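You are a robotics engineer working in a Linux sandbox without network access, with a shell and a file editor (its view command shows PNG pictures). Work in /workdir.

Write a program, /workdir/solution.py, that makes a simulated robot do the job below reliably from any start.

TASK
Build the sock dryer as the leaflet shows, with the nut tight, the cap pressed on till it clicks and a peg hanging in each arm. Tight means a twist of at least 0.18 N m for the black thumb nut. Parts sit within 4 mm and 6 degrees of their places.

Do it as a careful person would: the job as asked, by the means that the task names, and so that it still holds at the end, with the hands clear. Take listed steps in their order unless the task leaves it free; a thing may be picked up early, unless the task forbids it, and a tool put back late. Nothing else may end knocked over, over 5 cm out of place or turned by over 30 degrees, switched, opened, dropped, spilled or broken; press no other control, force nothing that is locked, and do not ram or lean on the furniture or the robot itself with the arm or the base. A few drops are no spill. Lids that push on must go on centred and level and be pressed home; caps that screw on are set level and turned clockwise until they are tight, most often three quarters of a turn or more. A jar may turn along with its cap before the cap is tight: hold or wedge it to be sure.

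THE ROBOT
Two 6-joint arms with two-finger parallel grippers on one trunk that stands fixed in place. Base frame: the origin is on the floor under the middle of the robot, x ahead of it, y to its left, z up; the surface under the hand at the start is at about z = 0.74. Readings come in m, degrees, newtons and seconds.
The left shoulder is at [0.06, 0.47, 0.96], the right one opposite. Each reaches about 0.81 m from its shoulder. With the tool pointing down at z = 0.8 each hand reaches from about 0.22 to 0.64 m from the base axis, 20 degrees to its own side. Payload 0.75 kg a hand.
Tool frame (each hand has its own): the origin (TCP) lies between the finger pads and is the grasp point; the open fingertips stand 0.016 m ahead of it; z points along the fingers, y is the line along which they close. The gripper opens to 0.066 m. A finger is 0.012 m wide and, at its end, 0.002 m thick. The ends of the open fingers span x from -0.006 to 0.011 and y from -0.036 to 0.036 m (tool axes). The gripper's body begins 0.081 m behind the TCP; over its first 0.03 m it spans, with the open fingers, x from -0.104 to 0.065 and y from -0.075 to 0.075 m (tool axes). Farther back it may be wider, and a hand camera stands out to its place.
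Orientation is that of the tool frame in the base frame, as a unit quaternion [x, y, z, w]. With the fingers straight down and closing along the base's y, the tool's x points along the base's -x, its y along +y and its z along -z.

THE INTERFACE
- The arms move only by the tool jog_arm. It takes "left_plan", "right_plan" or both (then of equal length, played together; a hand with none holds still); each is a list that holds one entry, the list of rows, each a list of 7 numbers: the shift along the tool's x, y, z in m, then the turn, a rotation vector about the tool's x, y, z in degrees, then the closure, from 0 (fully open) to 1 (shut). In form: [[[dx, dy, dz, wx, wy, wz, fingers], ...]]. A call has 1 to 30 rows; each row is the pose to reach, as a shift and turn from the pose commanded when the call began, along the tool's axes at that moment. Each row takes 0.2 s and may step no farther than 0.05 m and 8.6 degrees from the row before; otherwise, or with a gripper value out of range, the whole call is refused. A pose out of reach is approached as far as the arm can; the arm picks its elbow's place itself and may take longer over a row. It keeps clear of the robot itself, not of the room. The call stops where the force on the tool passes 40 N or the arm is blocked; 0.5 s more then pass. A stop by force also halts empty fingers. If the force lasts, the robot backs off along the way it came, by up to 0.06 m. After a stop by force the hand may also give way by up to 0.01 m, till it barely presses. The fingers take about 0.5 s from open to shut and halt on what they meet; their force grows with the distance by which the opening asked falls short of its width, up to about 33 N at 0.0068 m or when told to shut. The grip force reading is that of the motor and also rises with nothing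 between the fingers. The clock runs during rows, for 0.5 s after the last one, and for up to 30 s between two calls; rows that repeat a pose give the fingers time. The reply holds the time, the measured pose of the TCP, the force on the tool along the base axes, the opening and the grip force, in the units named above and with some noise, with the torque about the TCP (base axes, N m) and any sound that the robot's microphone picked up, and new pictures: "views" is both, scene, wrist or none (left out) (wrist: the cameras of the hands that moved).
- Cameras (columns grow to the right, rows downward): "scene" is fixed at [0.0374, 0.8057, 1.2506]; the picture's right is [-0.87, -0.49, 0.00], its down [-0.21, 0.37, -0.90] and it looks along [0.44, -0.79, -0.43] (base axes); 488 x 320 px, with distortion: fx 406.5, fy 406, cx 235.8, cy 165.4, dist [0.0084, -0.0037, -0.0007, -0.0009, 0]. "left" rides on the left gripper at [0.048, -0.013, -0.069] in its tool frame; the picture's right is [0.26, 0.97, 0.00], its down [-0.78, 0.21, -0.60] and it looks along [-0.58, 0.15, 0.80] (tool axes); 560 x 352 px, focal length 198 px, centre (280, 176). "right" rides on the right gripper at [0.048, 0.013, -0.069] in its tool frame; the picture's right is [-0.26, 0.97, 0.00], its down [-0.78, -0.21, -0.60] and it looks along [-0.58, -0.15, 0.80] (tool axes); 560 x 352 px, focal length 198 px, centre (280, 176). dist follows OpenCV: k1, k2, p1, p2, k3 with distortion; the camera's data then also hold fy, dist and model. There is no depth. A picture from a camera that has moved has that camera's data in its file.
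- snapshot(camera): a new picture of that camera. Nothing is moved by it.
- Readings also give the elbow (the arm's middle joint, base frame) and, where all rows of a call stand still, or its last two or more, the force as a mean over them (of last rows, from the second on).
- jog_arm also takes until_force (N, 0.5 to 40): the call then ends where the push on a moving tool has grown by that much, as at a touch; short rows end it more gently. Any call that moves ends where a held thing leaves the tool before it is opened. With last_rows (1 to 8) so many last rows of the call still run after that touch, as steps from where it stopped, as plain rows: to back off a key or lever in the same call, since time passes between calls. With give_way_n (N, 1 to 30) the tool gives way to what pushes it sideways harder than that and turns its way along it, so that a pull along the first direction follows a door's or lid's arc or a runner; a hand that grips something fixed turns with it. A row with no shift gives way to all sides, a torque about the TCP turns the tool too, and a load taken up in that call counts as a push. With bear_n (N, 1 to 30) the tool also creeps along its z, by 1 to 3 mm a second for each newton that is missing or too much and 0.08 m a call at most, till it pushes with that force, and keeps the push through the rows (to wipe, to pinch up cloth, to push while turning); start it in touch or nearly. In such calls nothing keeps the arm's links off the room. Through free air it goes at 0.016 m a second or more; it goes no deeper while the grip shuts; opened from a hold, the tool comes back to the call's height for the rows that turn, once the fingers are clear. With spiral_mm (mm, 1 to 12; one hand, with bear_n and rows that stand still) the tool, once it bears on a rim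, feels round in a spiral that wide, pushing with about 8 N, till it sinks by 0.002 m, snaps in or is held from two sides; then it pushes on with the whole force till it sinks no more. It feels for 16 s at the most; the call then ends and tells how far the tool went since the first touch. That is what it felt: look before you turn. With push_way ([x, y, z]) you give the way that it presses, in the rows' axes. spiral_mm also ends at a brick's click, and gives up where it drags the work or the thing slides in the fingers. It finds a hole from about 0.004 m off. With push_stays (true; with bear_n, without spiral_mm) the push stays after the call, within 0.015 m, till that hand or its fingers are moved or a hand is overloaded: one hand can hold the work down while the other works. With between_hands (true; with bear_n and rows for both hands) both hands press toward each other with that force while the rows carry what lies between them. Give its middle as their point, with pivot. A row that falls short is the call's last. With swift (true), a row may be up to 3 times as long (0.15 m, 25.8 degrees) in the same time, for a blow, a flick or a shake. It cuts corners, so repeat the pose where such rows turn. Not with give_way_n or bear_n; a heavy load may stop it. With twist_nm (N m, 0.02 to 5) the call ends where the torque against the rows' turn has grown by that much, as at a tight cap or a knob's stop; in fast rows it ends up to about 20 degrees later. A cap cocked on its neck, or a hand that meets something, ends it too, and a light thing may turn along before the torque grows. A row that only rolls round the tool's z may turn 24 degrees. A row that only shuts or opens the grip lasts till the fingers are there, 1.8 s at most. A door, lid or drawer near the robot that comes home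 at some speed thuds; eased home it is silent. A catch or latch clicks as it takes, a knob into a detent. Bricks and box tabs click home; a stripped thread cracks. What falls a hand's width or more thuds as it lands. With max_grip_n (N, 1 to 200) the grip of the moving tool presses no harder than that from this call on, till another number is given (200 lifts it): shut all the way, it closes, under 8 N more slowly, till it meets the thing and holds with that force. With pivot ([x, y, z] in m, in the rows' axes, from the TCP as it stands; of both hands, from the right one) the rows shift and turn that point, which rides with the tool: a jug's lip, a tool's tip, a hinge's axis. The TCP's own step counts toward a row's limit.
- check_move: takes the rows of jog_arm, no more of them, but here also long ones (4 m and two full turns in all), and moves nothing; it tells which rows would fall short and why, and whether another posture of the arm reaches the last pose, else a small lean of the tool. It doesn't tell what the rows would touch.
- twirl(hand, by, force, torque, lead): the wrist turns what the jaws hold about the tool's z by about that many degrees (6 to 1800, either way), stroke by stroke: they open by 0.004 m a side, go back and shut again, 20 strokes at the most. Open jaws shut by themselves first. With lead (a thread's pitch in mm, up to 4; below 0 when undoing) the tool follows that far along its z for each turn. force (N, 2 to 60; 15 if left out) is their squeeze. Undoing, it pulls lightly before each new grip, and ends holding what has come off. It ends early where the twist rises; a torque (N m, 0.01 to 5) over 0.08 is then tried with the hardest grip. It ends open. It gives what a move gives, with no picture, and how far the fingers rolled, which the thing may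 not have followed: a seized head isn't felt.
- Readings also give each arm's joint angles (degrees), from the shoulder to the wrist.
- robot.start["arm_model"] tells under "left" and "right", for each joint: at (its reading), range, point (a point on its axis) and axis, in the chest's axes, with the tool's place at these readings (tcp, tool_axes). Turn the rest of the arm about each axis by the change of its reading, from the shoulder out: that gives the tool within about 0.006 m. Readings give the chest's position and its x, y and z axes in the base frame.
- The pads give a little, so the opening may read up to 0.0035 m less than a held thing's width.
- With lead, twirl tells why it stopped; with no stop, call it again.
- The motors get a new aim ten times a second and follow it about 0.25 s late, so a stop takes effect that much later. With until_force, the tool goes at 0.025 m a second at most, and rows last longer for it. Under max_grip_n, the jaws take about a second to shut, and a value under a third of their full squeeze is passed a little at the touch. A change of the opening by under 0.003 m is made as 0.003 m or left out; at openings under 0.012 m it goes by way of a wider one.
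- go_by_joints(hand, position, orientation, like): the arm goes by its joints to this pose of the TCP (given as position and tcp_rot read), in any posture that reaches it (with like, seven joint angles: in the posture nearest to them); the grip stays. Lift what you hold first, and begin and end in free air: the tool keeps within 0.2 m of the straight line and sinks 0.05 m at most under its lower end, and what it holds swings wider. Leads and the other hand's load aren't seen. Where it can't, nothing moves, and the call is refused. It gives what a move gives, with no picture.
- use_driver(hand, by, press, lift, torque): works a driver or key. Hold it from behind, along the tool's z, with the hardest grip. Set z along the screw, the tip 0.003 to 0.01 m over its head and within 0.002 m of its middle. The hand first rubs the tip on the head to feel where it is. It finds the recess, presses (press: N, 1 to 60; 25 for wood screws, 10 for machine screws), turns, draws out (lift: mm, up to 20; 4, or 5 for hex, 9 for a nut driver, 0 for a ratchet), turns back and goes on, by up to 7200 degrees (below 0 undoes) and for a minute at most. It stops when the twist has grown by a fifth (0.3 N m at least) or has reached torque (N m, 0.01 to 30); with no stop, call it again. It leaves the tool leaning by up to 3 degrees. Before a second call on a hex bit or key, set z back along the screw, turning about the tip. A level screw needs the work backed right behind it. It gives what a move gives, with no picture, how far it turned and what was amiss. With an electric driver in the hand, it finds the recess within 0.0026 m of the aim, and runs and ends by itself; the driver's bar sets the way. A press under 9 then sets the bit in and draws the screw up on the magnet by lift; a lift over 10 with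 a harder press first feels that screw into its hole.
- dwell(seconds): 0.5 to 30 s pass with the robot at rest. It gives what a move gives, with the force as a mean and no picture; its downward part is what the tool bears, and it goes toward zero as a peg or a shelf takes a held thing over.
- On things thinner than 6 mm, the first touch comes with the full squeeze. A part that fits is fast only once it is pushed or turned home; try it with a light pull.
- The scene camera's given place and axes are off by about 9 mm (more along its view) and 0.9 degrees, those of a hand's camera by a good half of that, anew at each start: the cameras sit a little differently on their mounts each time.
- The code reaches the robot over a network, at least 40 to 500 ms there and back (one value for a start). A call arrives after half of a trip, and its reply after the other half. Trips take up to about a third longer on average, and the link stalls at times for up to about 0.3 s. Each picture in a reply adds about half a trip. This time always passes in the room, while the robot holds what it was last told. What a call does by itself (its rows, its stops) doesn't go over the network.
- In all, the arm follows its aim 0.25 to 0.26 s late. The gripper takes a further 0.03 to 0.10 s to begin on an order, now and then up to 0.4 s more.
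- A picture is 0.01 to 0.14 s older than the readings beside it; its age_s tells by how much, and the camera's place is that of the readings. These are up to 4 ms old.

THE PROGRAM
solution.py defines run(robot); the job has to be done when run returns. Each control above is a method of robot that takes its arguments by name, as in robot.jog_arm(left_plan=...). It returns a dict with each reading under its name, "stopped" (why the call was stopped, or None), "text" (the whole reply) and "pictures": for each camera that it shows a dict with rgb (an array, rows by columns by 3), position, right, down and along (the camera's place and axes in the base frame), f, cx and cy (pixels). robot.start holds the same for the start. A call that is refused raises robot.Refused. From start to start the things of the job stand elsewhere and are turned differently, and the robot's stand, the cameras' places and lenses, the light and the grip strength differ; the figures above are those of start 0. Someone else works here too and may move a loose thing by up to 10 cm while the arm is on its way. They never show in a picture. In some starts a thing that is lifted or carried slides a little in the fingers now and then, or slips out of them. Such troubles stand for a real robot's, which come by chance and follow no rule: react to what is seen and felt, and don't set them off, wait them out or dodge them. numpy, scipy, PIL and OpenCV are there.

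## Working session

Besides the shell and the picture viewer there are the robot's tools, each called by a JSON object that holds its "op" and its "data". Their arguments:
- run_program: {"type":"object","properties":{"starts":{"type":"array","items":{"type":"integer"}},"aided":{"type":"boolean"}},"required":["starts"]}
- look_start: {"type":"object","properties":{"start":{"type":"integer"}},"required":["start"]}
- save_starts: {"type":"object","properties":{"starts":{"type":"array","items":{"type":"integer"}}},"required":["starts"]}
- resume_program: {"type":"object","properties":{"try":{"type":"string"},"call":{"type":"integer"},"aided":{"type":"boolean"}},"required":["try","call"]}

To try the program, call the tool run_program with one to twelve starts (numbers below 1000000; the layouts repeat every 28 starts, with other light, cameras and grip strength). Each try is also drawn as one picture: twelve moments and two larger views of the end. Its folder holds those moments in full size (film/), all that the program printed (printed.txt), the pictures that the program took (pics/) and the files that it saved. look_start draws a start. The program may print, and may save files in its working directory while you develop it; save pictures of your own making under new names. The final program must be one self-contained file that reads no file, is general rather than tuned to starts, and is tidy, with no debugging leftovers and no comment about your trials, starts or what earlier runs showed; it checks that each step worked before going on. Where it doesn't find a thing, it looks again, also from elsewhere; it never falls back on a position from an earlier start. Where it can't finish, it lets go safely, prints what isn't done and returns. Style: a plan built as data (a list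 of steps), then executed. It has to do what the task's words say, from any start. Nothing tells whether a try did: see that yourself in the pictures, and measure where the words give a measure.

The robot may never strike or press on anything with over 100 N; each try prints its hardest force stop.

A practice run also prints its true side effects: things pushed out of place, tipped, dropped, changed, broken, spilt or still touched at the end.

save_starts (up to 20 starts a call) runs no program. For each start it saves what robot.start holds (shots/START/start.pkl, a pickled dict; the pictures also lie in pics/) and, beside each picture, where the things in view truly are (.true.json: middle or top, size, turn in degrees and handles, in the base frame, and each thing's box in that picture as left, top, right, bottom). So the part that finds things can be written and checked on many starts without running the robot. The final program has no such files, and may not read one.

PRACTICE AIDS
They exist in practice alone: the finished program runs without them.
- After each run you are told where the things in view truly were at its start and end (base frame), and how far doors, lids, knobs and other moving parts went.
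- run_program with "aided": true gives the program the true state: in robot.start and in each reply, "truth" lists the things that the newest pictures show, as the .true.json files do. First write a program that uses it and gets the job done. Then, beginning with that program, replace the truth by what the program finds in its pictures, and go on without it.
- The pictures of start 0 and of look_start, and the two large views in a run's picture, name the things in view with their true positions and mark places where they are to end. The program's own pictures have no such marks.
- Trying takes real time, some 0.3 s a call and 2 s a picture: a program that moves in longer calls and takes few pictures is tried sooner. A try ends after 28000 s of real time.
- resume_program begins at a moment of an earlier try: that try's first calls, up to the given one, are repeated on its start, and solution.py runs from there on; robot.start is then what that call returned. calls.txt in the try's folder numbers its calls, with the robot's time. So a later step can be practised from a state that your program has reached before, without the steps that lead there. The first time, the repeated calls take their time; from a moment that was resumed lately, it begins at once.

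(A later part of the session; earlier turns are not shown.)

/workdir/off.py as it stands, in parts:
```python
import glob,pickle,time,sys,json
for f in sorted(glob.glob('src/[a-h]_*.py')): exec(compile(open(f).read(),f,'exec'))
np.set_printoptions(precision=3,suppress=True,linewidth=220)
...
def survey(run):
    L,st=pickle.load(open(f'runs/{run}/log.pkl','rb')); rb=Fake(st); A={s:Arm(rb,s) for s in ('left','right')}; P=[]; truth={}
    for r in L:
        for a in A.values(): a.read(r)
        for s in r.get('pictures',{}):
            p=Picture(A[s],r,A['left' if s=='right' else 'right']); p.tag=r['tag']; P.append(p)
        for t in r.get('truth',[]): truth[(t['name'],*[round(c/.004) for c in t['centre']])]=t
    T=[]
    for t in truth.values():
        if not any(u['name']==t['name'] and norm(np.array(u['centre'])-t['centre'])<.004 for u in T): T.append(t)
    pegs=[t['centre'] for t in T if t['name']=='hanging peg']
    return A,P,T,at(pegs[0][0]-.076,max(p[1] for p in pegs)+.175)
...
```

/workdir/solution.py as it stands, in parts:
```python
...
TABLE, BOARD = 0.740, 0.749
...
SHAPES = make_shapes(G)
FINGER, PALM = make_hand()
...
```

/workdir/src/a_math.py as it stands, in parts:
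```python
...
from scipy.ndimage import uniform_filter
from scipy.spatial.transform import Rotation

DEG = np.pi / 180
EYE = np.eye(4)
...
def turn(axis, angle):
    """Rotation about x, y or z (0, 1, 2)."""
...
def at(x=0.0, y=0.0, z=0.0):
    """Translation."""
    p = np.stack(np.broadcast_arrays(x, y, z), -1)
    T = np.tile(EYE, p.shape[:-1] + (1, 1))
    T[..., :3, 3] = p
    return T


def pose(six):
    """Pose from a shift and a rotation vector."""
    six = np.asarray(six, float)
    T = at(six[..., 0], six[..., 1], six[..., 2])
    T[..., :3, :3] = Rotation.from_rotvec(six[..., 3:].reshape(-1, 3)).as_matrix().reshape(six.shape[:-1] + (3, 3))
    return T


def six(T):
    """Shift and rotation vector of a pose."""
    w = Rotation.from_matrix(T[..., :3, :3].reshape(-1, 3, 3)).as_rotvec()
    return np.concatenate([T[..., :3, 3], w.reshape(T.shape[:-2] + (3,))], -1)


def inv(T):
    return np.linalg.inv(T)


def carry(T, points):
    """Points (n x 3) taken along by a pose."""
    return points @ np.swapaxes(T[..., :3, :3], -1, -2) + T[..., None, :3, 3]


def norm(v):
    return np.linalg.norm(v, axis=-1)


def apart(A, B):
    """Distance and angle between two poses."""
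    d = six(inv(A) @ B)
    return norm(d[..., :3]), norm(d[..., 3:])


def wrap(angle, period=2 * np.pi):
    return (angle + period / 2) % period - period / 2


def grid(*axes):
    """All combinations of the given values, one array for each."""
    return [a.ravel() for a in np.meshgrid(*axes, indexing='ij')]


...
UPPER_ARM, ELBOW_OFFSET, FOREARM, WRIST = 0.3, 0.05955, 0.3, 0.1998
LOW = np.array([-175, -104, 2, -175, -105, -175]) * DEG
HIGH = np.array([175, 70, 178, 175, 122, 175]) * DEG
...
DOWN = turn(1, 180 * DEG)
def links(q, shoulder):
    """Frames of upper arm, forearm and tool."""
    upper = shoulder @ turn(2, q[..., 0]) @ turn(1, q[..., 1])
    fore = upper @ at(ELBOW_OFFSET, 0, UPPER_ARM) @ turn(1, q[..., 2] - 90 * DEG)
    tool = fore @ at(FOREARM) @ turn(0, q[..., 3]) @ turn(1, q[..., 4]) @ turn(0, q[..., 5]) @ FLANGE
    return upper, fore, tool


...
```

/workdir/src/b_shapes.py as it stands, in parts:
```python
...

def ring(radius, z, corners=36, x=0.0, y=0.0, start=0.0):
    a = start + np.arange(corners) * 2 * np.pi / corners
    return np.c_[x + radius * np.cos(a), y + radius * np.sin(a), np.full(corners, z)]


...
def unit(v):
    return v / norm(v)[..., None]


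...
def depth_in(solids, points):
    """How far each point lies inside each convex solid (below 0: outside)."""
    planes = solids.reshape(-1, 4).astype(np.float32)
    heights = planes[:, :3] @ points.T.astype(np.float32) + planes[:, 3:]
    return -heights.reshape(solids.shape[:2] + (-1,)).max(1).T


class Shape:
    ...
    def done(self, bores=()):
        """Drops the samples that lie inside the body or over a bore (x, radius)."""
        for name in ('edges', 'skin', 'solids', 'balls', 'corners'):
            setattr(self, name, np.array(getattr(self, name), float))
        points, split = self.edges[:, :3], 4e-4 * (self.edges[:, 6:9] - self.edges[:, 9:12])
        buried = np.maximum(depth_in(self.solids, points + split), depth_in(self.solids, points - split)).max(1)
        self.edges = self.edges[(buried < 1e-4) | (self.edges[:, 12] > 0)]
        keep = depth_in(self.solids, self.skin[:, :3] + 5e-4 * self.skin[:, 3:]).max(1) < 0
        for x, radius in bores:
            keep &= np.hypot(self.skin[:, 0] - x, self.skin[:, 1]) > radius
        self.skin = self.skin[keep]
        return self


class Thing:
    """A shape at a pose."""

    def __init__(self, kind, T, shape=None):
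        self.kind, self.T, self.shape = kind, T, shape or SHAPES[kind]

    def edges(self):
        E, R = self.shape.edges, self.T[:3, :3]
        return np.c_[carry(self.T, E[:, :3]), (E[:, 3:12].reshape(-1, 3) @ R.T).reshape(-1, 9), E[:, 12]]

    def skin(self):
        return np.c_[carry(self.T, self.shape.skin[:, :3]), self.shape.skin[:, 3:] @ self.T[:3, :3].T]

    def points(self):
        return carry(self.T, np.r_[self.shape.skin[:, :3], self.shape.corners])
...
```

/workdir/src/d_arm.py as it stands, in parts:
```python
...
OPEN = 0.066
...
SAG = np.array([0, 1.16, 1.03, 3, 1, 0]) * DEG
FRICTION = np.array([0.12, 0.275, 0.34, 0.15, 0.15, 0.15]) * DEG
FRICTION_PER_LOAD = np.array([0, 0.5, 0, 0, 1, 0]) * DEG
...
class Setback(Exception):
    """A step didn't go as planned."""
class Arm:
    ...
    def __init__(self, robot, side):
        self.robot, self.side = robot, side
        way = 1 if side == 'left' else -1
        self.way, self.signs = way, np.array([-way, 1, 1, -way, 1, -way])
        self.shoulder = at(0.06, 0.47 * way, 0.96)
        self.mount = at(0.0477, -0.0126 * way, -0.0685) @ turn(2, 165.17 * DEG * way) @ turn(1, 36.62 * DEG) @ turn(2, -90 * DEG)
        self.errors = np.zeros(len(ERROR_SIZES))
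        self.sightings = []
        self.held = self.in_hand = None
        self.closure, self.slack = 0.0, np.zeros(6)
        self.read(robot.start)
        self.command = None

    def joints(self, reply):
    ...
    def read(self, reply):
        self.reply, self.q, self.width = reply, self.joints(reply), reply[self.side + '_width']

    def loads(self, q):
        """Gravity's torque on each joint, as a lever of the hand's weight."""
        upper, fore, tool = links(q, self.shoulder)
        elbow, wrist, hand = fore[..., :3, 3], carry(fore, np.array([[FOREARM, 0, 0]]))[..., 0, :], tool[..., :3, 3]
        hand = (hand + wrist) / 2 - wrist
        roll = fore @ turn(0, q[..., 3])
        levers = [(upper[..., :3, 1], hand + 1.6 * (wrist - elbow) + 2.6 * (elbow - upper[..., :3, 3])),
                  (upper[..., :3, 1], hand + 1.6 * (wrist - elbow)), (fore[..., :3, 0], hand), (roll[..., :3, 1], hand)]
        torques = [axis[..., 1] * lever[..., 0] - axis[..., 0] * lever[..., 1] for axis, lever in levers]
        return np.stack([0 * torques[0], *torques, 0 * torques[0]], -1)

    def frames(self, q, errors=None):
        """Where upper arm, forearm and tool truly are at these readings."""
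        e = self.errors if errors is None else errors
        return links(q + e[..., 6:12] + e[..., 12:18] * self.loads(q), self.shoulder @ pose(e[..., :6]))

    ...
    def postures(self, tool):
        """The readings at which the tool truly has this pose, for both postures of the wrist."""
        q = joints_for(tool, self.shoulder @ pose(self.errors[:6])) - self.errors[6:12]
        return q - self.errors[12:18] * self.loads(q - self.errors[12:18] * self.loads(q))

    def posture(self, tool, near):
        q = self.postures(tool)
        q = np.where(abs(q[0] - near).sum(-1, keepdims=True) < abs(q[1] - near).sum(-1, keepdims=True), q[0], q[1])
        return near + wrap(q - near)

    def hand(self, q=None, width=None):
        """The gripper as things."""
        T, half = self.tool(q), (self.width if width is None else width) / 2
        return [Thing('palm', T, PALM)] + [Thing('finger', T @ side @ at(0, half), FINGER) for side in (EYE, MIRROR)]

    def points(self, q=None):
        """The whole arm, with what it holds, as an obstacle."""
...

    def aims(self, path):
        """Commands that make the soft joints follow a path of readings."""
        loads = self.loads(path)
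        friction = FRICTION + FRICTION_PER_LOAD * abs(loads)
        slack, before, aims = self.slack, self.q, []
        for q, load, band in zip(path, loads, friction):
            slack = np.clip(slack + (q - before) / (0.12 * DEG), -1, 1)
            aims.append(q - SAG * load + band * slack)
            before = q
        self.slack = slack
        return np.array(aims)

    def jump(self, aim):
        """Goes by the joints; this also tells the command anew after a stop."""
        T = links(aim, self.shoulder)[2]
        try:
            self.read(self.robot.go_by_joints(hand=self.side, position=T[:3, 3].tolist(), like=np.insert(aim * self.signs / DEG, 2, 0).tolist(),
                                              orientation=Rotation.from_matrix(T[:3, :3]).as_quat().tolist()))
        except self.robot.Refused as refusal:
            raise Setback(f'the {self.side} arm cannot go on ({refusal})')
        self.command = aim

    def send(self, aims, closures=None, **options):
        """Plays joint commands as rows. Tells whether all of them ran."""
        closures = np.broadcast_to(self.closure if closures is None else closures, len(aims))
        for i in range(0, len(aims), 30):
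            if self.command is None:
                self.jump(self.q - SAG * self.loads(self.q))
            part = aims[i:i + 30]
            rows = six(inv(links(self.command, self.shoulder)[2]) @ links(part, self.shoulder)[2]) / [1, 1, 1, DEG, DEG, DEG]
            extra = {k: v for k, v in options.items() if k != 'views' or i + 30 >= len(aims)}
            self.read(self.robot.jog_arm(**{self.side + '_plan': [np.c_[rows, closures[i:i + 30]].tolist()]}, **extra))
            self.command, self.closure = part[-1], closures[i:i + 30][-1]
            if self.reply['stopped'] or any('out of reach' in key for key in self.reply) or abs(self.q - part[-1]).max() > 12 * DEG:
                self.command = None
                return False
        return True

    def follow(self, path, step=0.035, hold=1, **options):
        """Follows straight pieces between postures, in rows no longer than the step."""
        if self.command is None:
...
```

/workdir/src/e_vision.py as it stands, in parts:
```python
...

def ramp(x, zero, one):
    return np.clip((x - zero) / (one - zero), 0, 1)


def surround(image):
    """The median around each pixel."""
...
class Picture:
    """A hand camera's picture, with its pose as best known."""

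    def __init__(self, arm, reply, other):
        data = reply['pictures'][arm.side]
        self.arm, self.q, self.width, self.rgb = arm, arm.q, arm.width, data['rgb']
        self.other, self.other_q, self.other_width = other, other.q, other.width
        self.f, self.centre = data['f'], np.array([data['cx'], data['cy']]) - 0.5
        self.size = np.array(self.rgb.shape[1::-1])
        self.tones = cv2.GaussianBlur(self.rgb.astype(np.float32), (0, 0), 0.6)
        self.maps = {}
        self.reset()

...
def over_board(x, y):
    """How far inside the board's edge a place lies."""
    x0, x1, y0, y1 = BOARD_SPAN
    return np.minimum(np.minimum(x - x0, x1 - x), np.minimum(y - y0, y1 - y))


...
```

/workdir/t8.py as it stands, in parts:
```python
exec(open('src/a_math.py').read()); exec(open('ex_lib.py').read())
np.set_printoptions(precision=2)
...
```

View /workdir/v/a.png

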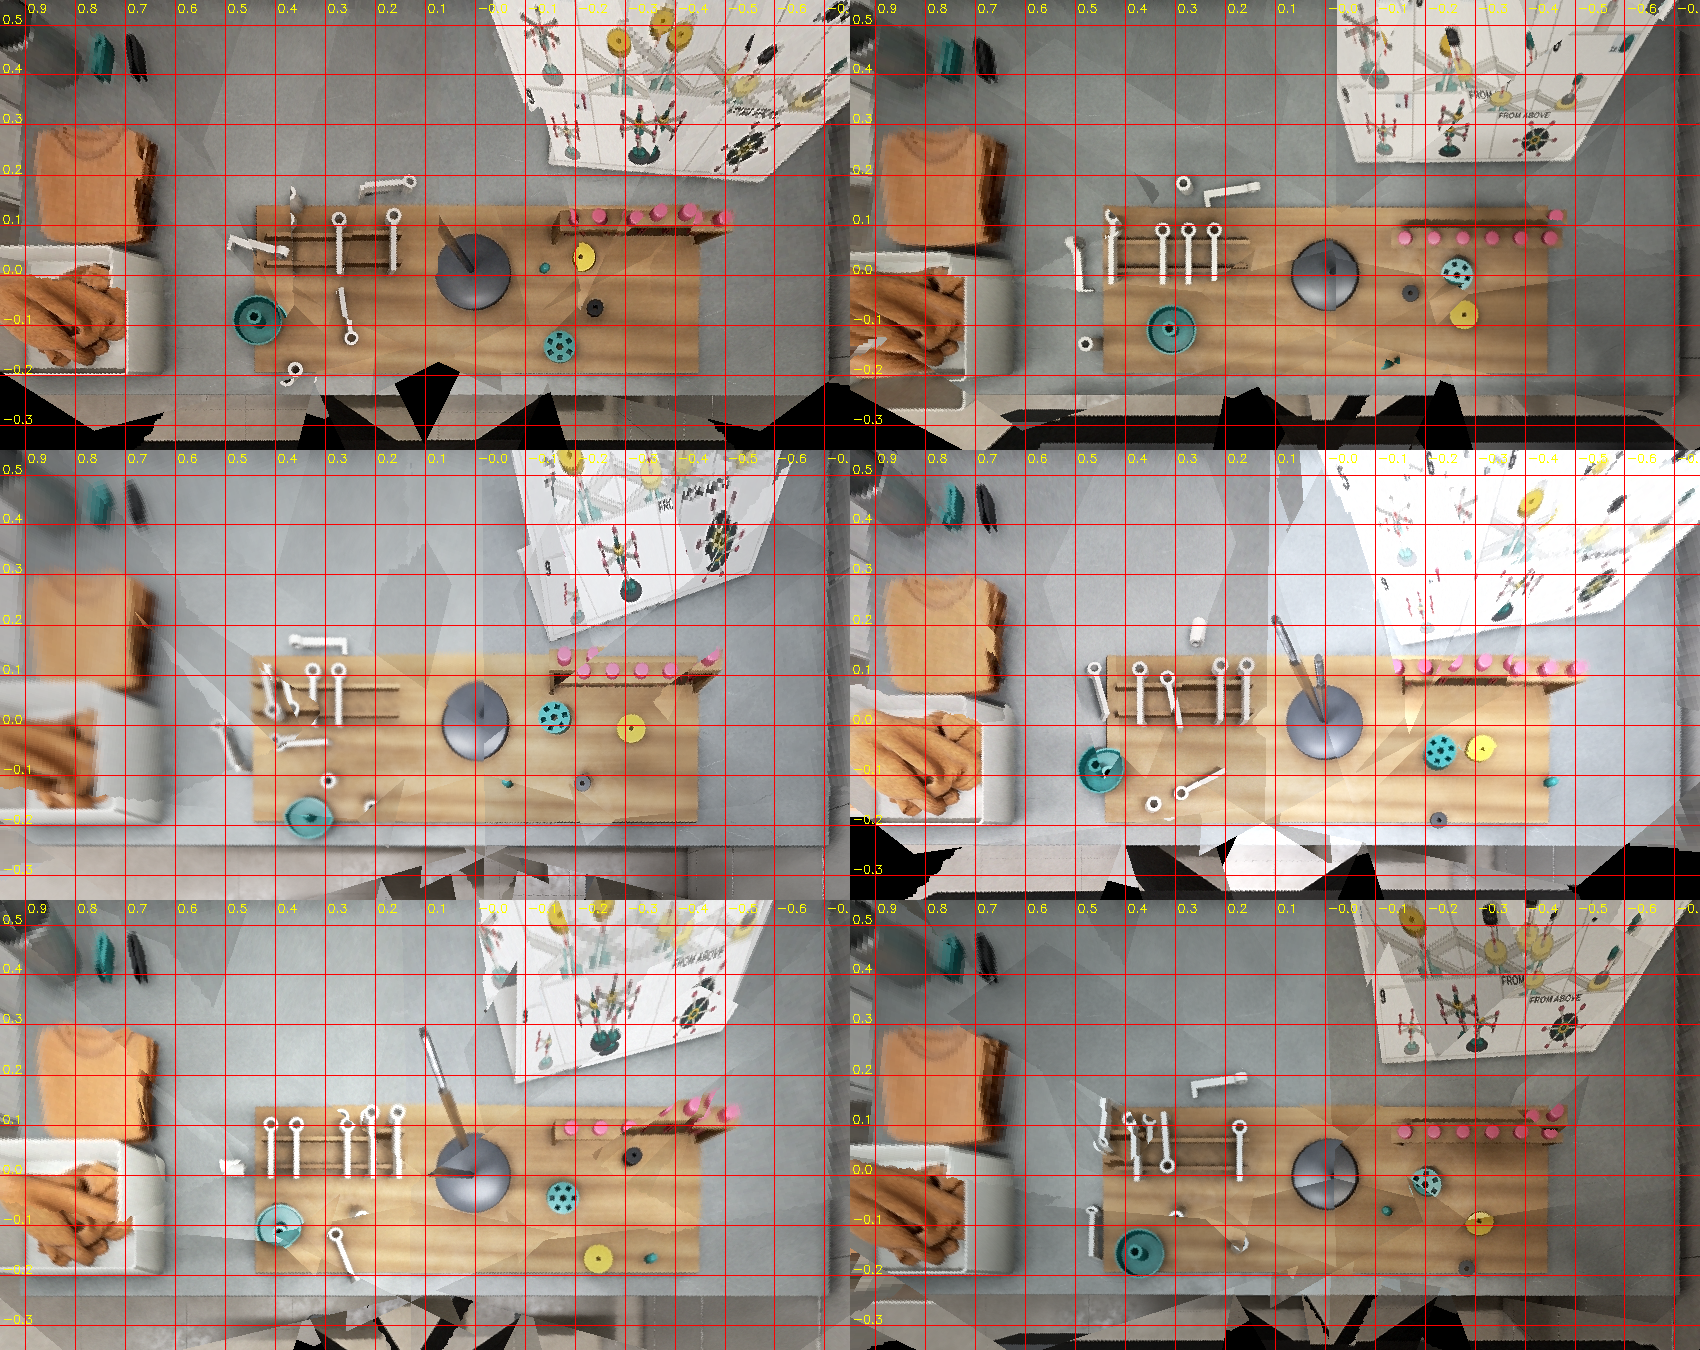

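```bash
cd /workdir && python3 - <<'E'
s=open('src/b_shapes.py').read()
s=s.replace('''        self.skin = self.skin[keep]
        return self
''','''        self.skin = self.skin[keep]
        return self

    @cached_property
    def field(self):
        low, high = self.corners.min(0) - ROOM, self.corners.max(0) + ROOM
        cell = norm(high - low) / 150
        axes = [np.arange(a, b, cell) for a, b in zip(low, high)]
        depth = [depth_in(self.solids, np.transpose(grid([x], *axes[1:]))).max(1) for x in axes[0]]
        return low.astype(np.float32), np.float32(1 / cell), -np.reshape(depth, [len(a) for a in axes])

    def distance(self, points):
        """How near the nearest of these points comes to the shape, up to ROOM (below 0: inside)."""
        low, scale, values = self.field
        cells = (points - low) * scale + 0.5
        cells = cells[((cells >= 0) & (cells < values.shape)).all(1)].astype(np.int32)
        return values[tuple(cells.T)].min(initial=ROOM)
''').replace("def ring(","ROOM = 0.03\n\n\ndef ring(",1)
open('src/b_shapes.py','w').write(s)
s=open('src/a_math.py').read()
s="from functools import cache, cached_property\n\n"+s
s=s.replace('''def wrap(''','''def blend(A, B, count):
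    """Poses along the straight way from A (left out) to B."""
    return A @ pose(np.linspace(0, 1, count + 1)[1:, None] * six(inv(A) @ B))


def wrap(''')
s=s.replace('''def grid(''','''def ramp(x, zero, one):
    return np.clip((x - zero) / (one - zero), 0, 1)


def grid(''')
open('src/a_math.py','w').write(s)
s=open('src/e_vision.py').read()
s=s.replace('''def ramp(x, zero, one):
    return np.clip((x - zero) / (one - zero), 0, 1)


''','')
s=s.replace('''    def __init__(self, arm, reply, other):
        data = reply['pictures'][arm.side]
''','''    def __init__(self, arm, data):
''').replace("other, other.q, other.width","arm.other, arm.other.q, arm.other.width")
open('src/e_vision.py','w').write(s)
s=open('off.py').read()
s=s.replace("P=[]; truth={}","P=[]; truth={}; A['left'].other,A['right'].other=A['right'],A['left']").replace("Picture(A[s],r,A['left' if s=='right' else 'right'])","Picture(A[s],r['pictures'][s])").replace("src/[a-h]_","src/[a-k]_")
open('off.py','w').write(s)

s=open('src/d_arm.py').read()
s=s.replace("""        self.held = self.in_hand = None
        self.closure, self.slack = 0.0, np.zeros(6)
        self.read(robot.start)
        self.command = None
""","""        self.other = self.held = self.in_hand = self.command = None
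        self.closure, self.slack, self.bias = 0.0, np.zeros(6), np.zeros(6)
        self.read(robot.start)
""")
s=s.replace("""    def loads(self, q):""","""    def call(self, control, **arguments):
        try:
            reply = getattr(self.robot, control)(**arguments)
        except self.robot.Refused as refusal:
            raise Setback(f'the {self.side} arm cannot go on ({refusal})')
        self.read(reply)
        self.other.read(reply)
        return reply

    def loads(self, q):""")
i=s.index("    def aims(self")
s=s[:i]+'''    def aims(self, path):
        """Commands that make the soft joints follow a path of readings."""
        loads = self.loads(path)
        friction = FRICTION + FRICTION_PER_LOAD * abs(loads)
        before, aims = self.q, []
        for q, load, band in zip(path, loads, friction):
            self.slack = np.clip(self.slack + (q - before) / (0.08 * DEG), -1, 1)
            aims.append(q - SAG * load + band * self.slack + self.bias)
            before = q
        return np.array(aims)

    def anchor(self):
        """After a stop the commanded pose is unknown: commands the pose where the arm stands."""
        aim = self.q - SAG * self.loads(self.q) + self.bias
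        T = links(aim, self.shoulder)[2]
        self.call('go_by_joints', hand=self.side, position=T[:3, 3].tolist(), like=np.insert(aim * self.signs / DEG, 2, 0).tolist(),
                  orientation=Rotation.from_matrix(T[:3, :3]).as_quat().tolist())
        self.command, self.slack = aim, np.zeros(6)

    def jog(self, rows, closure=None, **options):
        """Plays poses given in the frame of the commanded tool. Tells whether all of them ran."""
        self.closure = self.closure if closure is None else closure
        rows = np.c_[six(rows) / [1, 1, 1, DEG, DEG, DEG], np.full(len(rows), self.closure)]
        reply = self.call('jog_arm', **{self.side + '_plan': [rows.tolist()]}, **options)
        if reply['stopped'] or any('out of reach' in key for key in reply):
            self.command = None
        return self.command is not None

    def follow(self, path, step=0.035, **options):
        """Follows straight pieces between postures, in rows no longer than the step. Tells whether all of them ran."""
        if self.command is None:
            self.anchor()
        aims = self.aims(self.between([self.q, *path], step)[1:])
        aims = self.between([self.command, *aims, aims[-1]], 0.045)[1:]
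        for i in range(0, len(aims), 30):
            part, start = aims[i:i + 30], links(self.command, self.shoulder)[2]
            self.command = part[-1]
            if not self.jog(inv(start) @ links(part, self.shoulder)[2], **options):
                return False
        return True

    def between(self, path, step):
        """The path, cut into pieces over which no part of the hand goes farther than the step."""
        out = [path[0]]
        for a, b in zip(path, path[1:]):
            tools = links(np.linspace(a, b, 9), self.shoulder)[2]
            shift, angle = apart(tools[:-1], tools[1:])
            size = max(8 * shift.max() / step, 8 * angle.max() / (step * 2.9), abs(b - a).max() / (step * 4.5))
            out += list(np.linspace(a, b, int(size) + 2)[1:])
        return np.array(out)

    def trace(self, tools, near=None):
        """The postures along a row of tool poses, or None where the arm can't follow them smoothly."""
        path = [self.q if near is None else near]
        for both in np.swapaxes(self.postures(tools), 0, 1):
            path.append(min(path[-1] + wrap(both - path[-1]), key=lambda q: abs(q - path[-1]).sum()))
        path = np.array(path)
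        return path[1:] if ((path[1:] > LOW) & (path[1:] < HIGH)).all() and abs(np.diff(path, axis=0)).max() < 25 * DEG else None

    def glide(self, *tools, step=0.008, **options):
        """Takes the tool through these poses in straight lines."""
        line = [self.tool()]
        for T in tools:
            shift, angle = apart(line[-1], T)
            line += list(blend(line[-1], T, int(max(shift, 0.3 * angle) / step) + 1))
        path = self.trace(np.array(line[1:]))
        if path is None:
            raise Setback(f'the {self.side} arm cannot reach that far')
        self.target = path[-1]
        return self.follow(path, **options)

    def settle(self, tool, tolerance, tries=5, step=0.008):
        """Goes to a pose in free air and corrects till the readings show it there."""
        for _ in range(tries):
            if not self.glide(tool, step=step):
                raise Setback(f'the {self.side} arm was stopped')
            self.bias = np.clip(self.bias + 0.5 * (self.target - self.q), -0.5 * DEG, 0.5 * DEG)
            if apart(self.tool(), tool)[0] < tolerance:
                break

    def fingers(self, width, force=200):
        """Opens to a width, or at 0 grips with a force."""
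        if self.command is None:
            self.anchor()
        self.jog(np.array([EYE] * 3), 1 - min(width / OPEN, 1), max_grip_n=force)
'''
i=s.index("    def posture(self"); j=s.index("    def hand(self")
s=s[:i]+s[j:]
open('src/d_arm.py','w').write(s)
E
cat > src/g_plan.py <<'E'


# ---------------------------------------------------------------- planning

PAD = np.array([0.005, 0, 0.011])
ROUND = turn(2, np.arange(0, 360, 10) * DEG)
EITHER_WAY = np.r_[ROUND, ROUND @ turn(0, np.pi)]
SYMMETRY = dict(dish=ROUND, sleeve=EITHER_WAY, hub=ROUND[::6], arm=ROUND[:1], disc=EITHER_WAY, nut=ROUND, cap=ROUND, peg=ROUND[::18])
HANDOVER_COST = 3


def tool_at(place, heading, tilt, roll):
    """The tool with its pads at a place, tilted from straight down towards a heading (degrees)."""
    return place @ turn(2, heading * DEG) @ turn(1, -tilt * DEG) @ DOWN @ turn(2, roll * DEG) @ at(*-PAD)


@cache
def grasps(kind):
    """The ways to hold a part: the tool's pose in the part's frame, the width held, and a cost."""
    def family(width, cost, xs, zs, headings, tilts, frame=EYE):
        x, z, heading, tilt, roll = grid(xs, zs, headings, tilts, [0, 180])
        return tool_at(at(x, 0, z) @ frame, heading, tilt, roll), np.full(len(x), width), cost(x, z, tilt) + 0 * x

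    upper, every = np.arange(0, 91, 10), np.arange(0, 181, 10)
    if kind == 'arm':
        sets = [family(0.0092, lambda x, z, tilt: 12 * (x + 0.04) + abs(tilt) / 150, [-0.04, -0.02, 0, 0.015], [0.01], [0], np.arange(-165, 181, 15)),
                family(0.0129, lambda x, z, tilt: 10 * (x + 0.04) + abs(tilt) / 150, [-0.025, -0.005, 0.015], [0.0096], [0], np.arange(-60, 61, 15), turn(0, np.pi / 2)),
                family(0.0129, lambda x, z, tilt: 10 * (x + 0.04) + abs(tilt) / 150, [-0.025, -0.005, 0.015], [0.0096], [0], np.arange(-60, 61, 15), turn(0, -np.pi / 2)),
                family(0.0264, lambda x, z, tilt: 2, [RING], [0.011], [-135, -120, -105, -90, -75, -60, -45, 45, 60, 75, 90, 105, 120, 135, 180], np.arange(15, 76, 15))]
    elif kind == 'peg':
        sets = [family(0.022, lambda x, z, tilt: tilt / 200, [0], [0.025], np.arange(0, 180, 15), np.arange(0, 106, 15)),
                family(0.0072, lambda x, z, tilt: 0.5, [0], [0.004], [0], np.arange(60, 136, 15))]
    else:
        width, heights, headings, tilts = dict(dish=(0.0254, [0.008, 0.014], [0], every), sleeve=(0.026, [-0.01, 0, 0.008, 0.014], [0], upper),
                                               hub=(0.058, [0, 0.006], [0, 15, 30, 45], every), disc=(0.0542, [0.002, 0.004, 0.006], [0], upper),
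                                               nut=(0.0312, [0.003, 0.005], [0], every), cap=(0.018, [-0.003, 0.001], [0], every))[kind]
        sets = [family(width, lambda x, z, tilt: 30 * abs(z) + tilt / 200, [0], heights, headings, tilts)]
    return [np.concatenate(column) for column in zip(*sets)]


def cheapest(bounds, price):
    """The cheapest choice, given what each costs at least and a function that gives a choice's cost and result."""
    best = np.inf, None
    for index in zip(*np.unravel_index(np.argsort(bounds, axis=None), np.shape(bounds))):
        if not bounds[index] < best[0] - 0.1:
            break
        best = min(best, price(*index), key=lambda choice: choice[0])
    return best


def ease(arm, tools):
    """The better posture for each tool pose, and how awkward it is."""
    q = np.nan_to_num(arm.postures(tools))
    margin = np.minimum(q - LOW, HIGH - q).min(-1)
    cost = (2 * ramp(q[..., 2], 55 * DEG, 22 * DEG) ** 2 + 2 * ramp(abs(q[..., 4]), 28 * DEG, 8 * DEG) + ramp(margin, 25 * DEG, 5 * DEG)
            + 0.1 * abs(q[..., 3]) + 0.03 * abs(q[..., 5]))
    cost = np.where((margin > 5 * DEG) & (q[..., 2] > 22 * DEG) & (abs(q[..., 4]) > 8 * DEG), cost, np.inf)
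    return np.where((cost[0] <= cost[1])[..., None], q[0], q[1]), cost.min(0)


def opening(width):
    return min(width + 0.016, OPEN)


def backed(tool, distance=0.05):
    """The tool drawn back from a grasp, along its fingers and a little upwards."""
    return at(*distance * unit(np.array([0, 0, 0.3]) - tool[:3, 2])) @ tool


class Space:
    """Obstacles as points over the table."""

    def __init__(self, layout, points):
        self.to_board, self.points = inv(layout), np.concatenate(points).astype(np.float32)
        self.tall = self.points[self.points[:, 2] > 0.8][::3]

    def hand_gap(self, tool, width, load=None):
        """How far a hand, and its load (kind, pose in the hand), stay from the obstacles."""
        local = carry(inv(tool).astype(np.float32), self.points)
        local = local[(abs(local - np.float32([-0.01, 0, -0.07])) < np.float32([0.14, 0.14, 0.2])).all(1)]
        gaps = [PALM.distance(local) - 0.003, FINGER.distance(np.c_[local[:, 0], abs(local[:, 1]) - width / 2, local[:, 2]])]
        tips = FINGER.corners + [0, width / 2, 0]
        corners = [tips, tips * [1, -1, 1], PALM.corners * 1.03]
        if load:
            gaps.append(SHAPES[load[0]].distance(carry(inv(load[1]), local)))
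            corners.append(carry(load[1], SHAPES[load[0]].corners))
        corners = carry(self.to_board @ tool, np.concatenate(corners))
        return min(*gaps, (corners[:, 2] - np.where(over_board(*corners.T[:2]) > -0.004, BOARD, TABLE)).min())

    def gap(self, arm, path, width, load=None, enough=0.0):
        """The least gap of hand and forearm along a path; ends early under enough."""
        least = ROOM
        for _, fore, tool in zip(*arm.frames(path)):
            local = carry(inv(fore), self.tall)
            local[:, 0] -= np.clip(local[:, 0], 0, FOREARM)
            least = min(least, self.hand_gap(tool, width, load), norm(local).min(initial=1) - 0.05)
            if least < enough:
                break
        return least

    def stroke(self, arm, q, tools, width, load=None):
        """What it costs to take the tool from a posture through some poses (inf: it can't be done)."""
        line = [arm.tool(q)]
        for T in tools:
            line += list(blend(line[-1], T, int(apart(line[-1], T)[0] / 0.015) + 1))
        if self.hand_gap(line[0], width) < 0.001 or (path := arm.trace(np.array(line), q)) is None:
            return np.inf
        strain = max(0, ease(arm, np.array(line))[1].max() - ease(arm, line[0])[1])
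        gap = self.gap(arm, path, width, load, 0.001) if strain < np.inf else 0
        return strain + 1.5 * ramp(gap, 0.007, 0.001) ** 2 if gap >= 0.001 else np.inf

    def route(self, arm, goal):
        """Postures that lead the arm to a goal, clear of everything."""
        load = arm.held and (arm.held.kind, arm.in_hand)
        ends = [min(self.gap(arm, q[None], arm.width, load, -1) - 0.001, 0.02) for q in (arm.q, goal)]

        @cache
        def free(a, b):
            path = arm.between([stops[a], stops[b]], 0.015)
            tools = arm.tool(path)
            if tools[:, 0, 3].min() < min(0.2, tools[0, 0, 3], tools[-1, 0, 3]) - 0.005:
                return False
            near = [ends[k] + 0.25 * apart(tools, arm.tool(stops[k]))[0] for k in (0, 1)]
            needs = np.minimum(np.minimum(*near), 0.02)
            return all(self.gap(arm, path[i:i + 1], arm.width, load) >= needs[i] for i in RANDOM.permutation(len(path)))

        stops = [arm.q, goal] + [q - [0, lift, 0, 0, 0, 0] for q in (arm.q, goal) for lift in (8 * DEG, 20 * DEG)]
        for spread in np.linspace(0.1, 0.7, 60):
            q = arm.q + (goal - arm.q) * RANDOM.random() + RANDOM.normal(size=6) * spread * [0.6, 0.5, 0.7, 1, 1, 1] - [0, 0.2, 0, 0, 0, 0]
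            stops.append(np.clip(q, LOW + [0.1, 0.1, 0.4, 0.1, 0.1, 0.1], HIGH - 0.1))
        lengths = norm((np.array(stops)[:, None] - stops) * [1, 1, 1, 0.4, 0.4, 0.2]) + 0.1
        while True:
            before, way = dijkstra(lengths, indices=0, return_predecessors=True)[1], [1]
            while way[-1] > 0:
                way.append(before[way[-1]])
            if way[-1] < 0:
                raise Setback(f'no free way for the {arm.side} arm')
            blocked = next((pair for pair in zip(way, way[1:]) if not free(*sorted(pair))), None)
            if not blocked:
                return [stops[i] for i in way[-2::-1]]
            lengths[blocked] = lengths[blocked[::-1]] = np.inf


class Reach:
    """For each grasp, the best way for an arm to meet a part at one of some poses and to lift it by a height."""

    def __init__(self, space, arm, kind, holds, poses, lift):
        self.space, self.arm, self.kind, self.holds, self.lift = space, arm, kind, holds, lift
        self.tools = poses[None] @ holds[0][:, None]
        self.q, self.costs = ease(arm, self.tools)
        self.bounds = self.costs.min(1)
        self.best = cache(lambda k: cheapest(self.costs[k], lambda s: self.price(k, s)))

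    def price(self, k, s):
        q, tool, width = self.q[k, s], self.tools[k, s], self.holds[1][k]
        cost = self.costs[k, s] + self.space.stroke(self.arm, q, [backed(tool)], opening(width))
        if cost < np.inf:
            cost += self.space.stroke(self.arm, q, [at(z=self.lift) @ tool], width)
        return cost, q
E
sed -i 's/^from scipy.spatial.transform import Rotation/from scipy.sparse.csgraph import dijkstra\nfrom scipy.spatial.transform import Rotation/' src/a_math.py; python3 -c "import sys; print(sys.version)"
```

```text
3.13.15 (main, Aug  5 2026, 12:25:43) [GCC 15.3.0]
```

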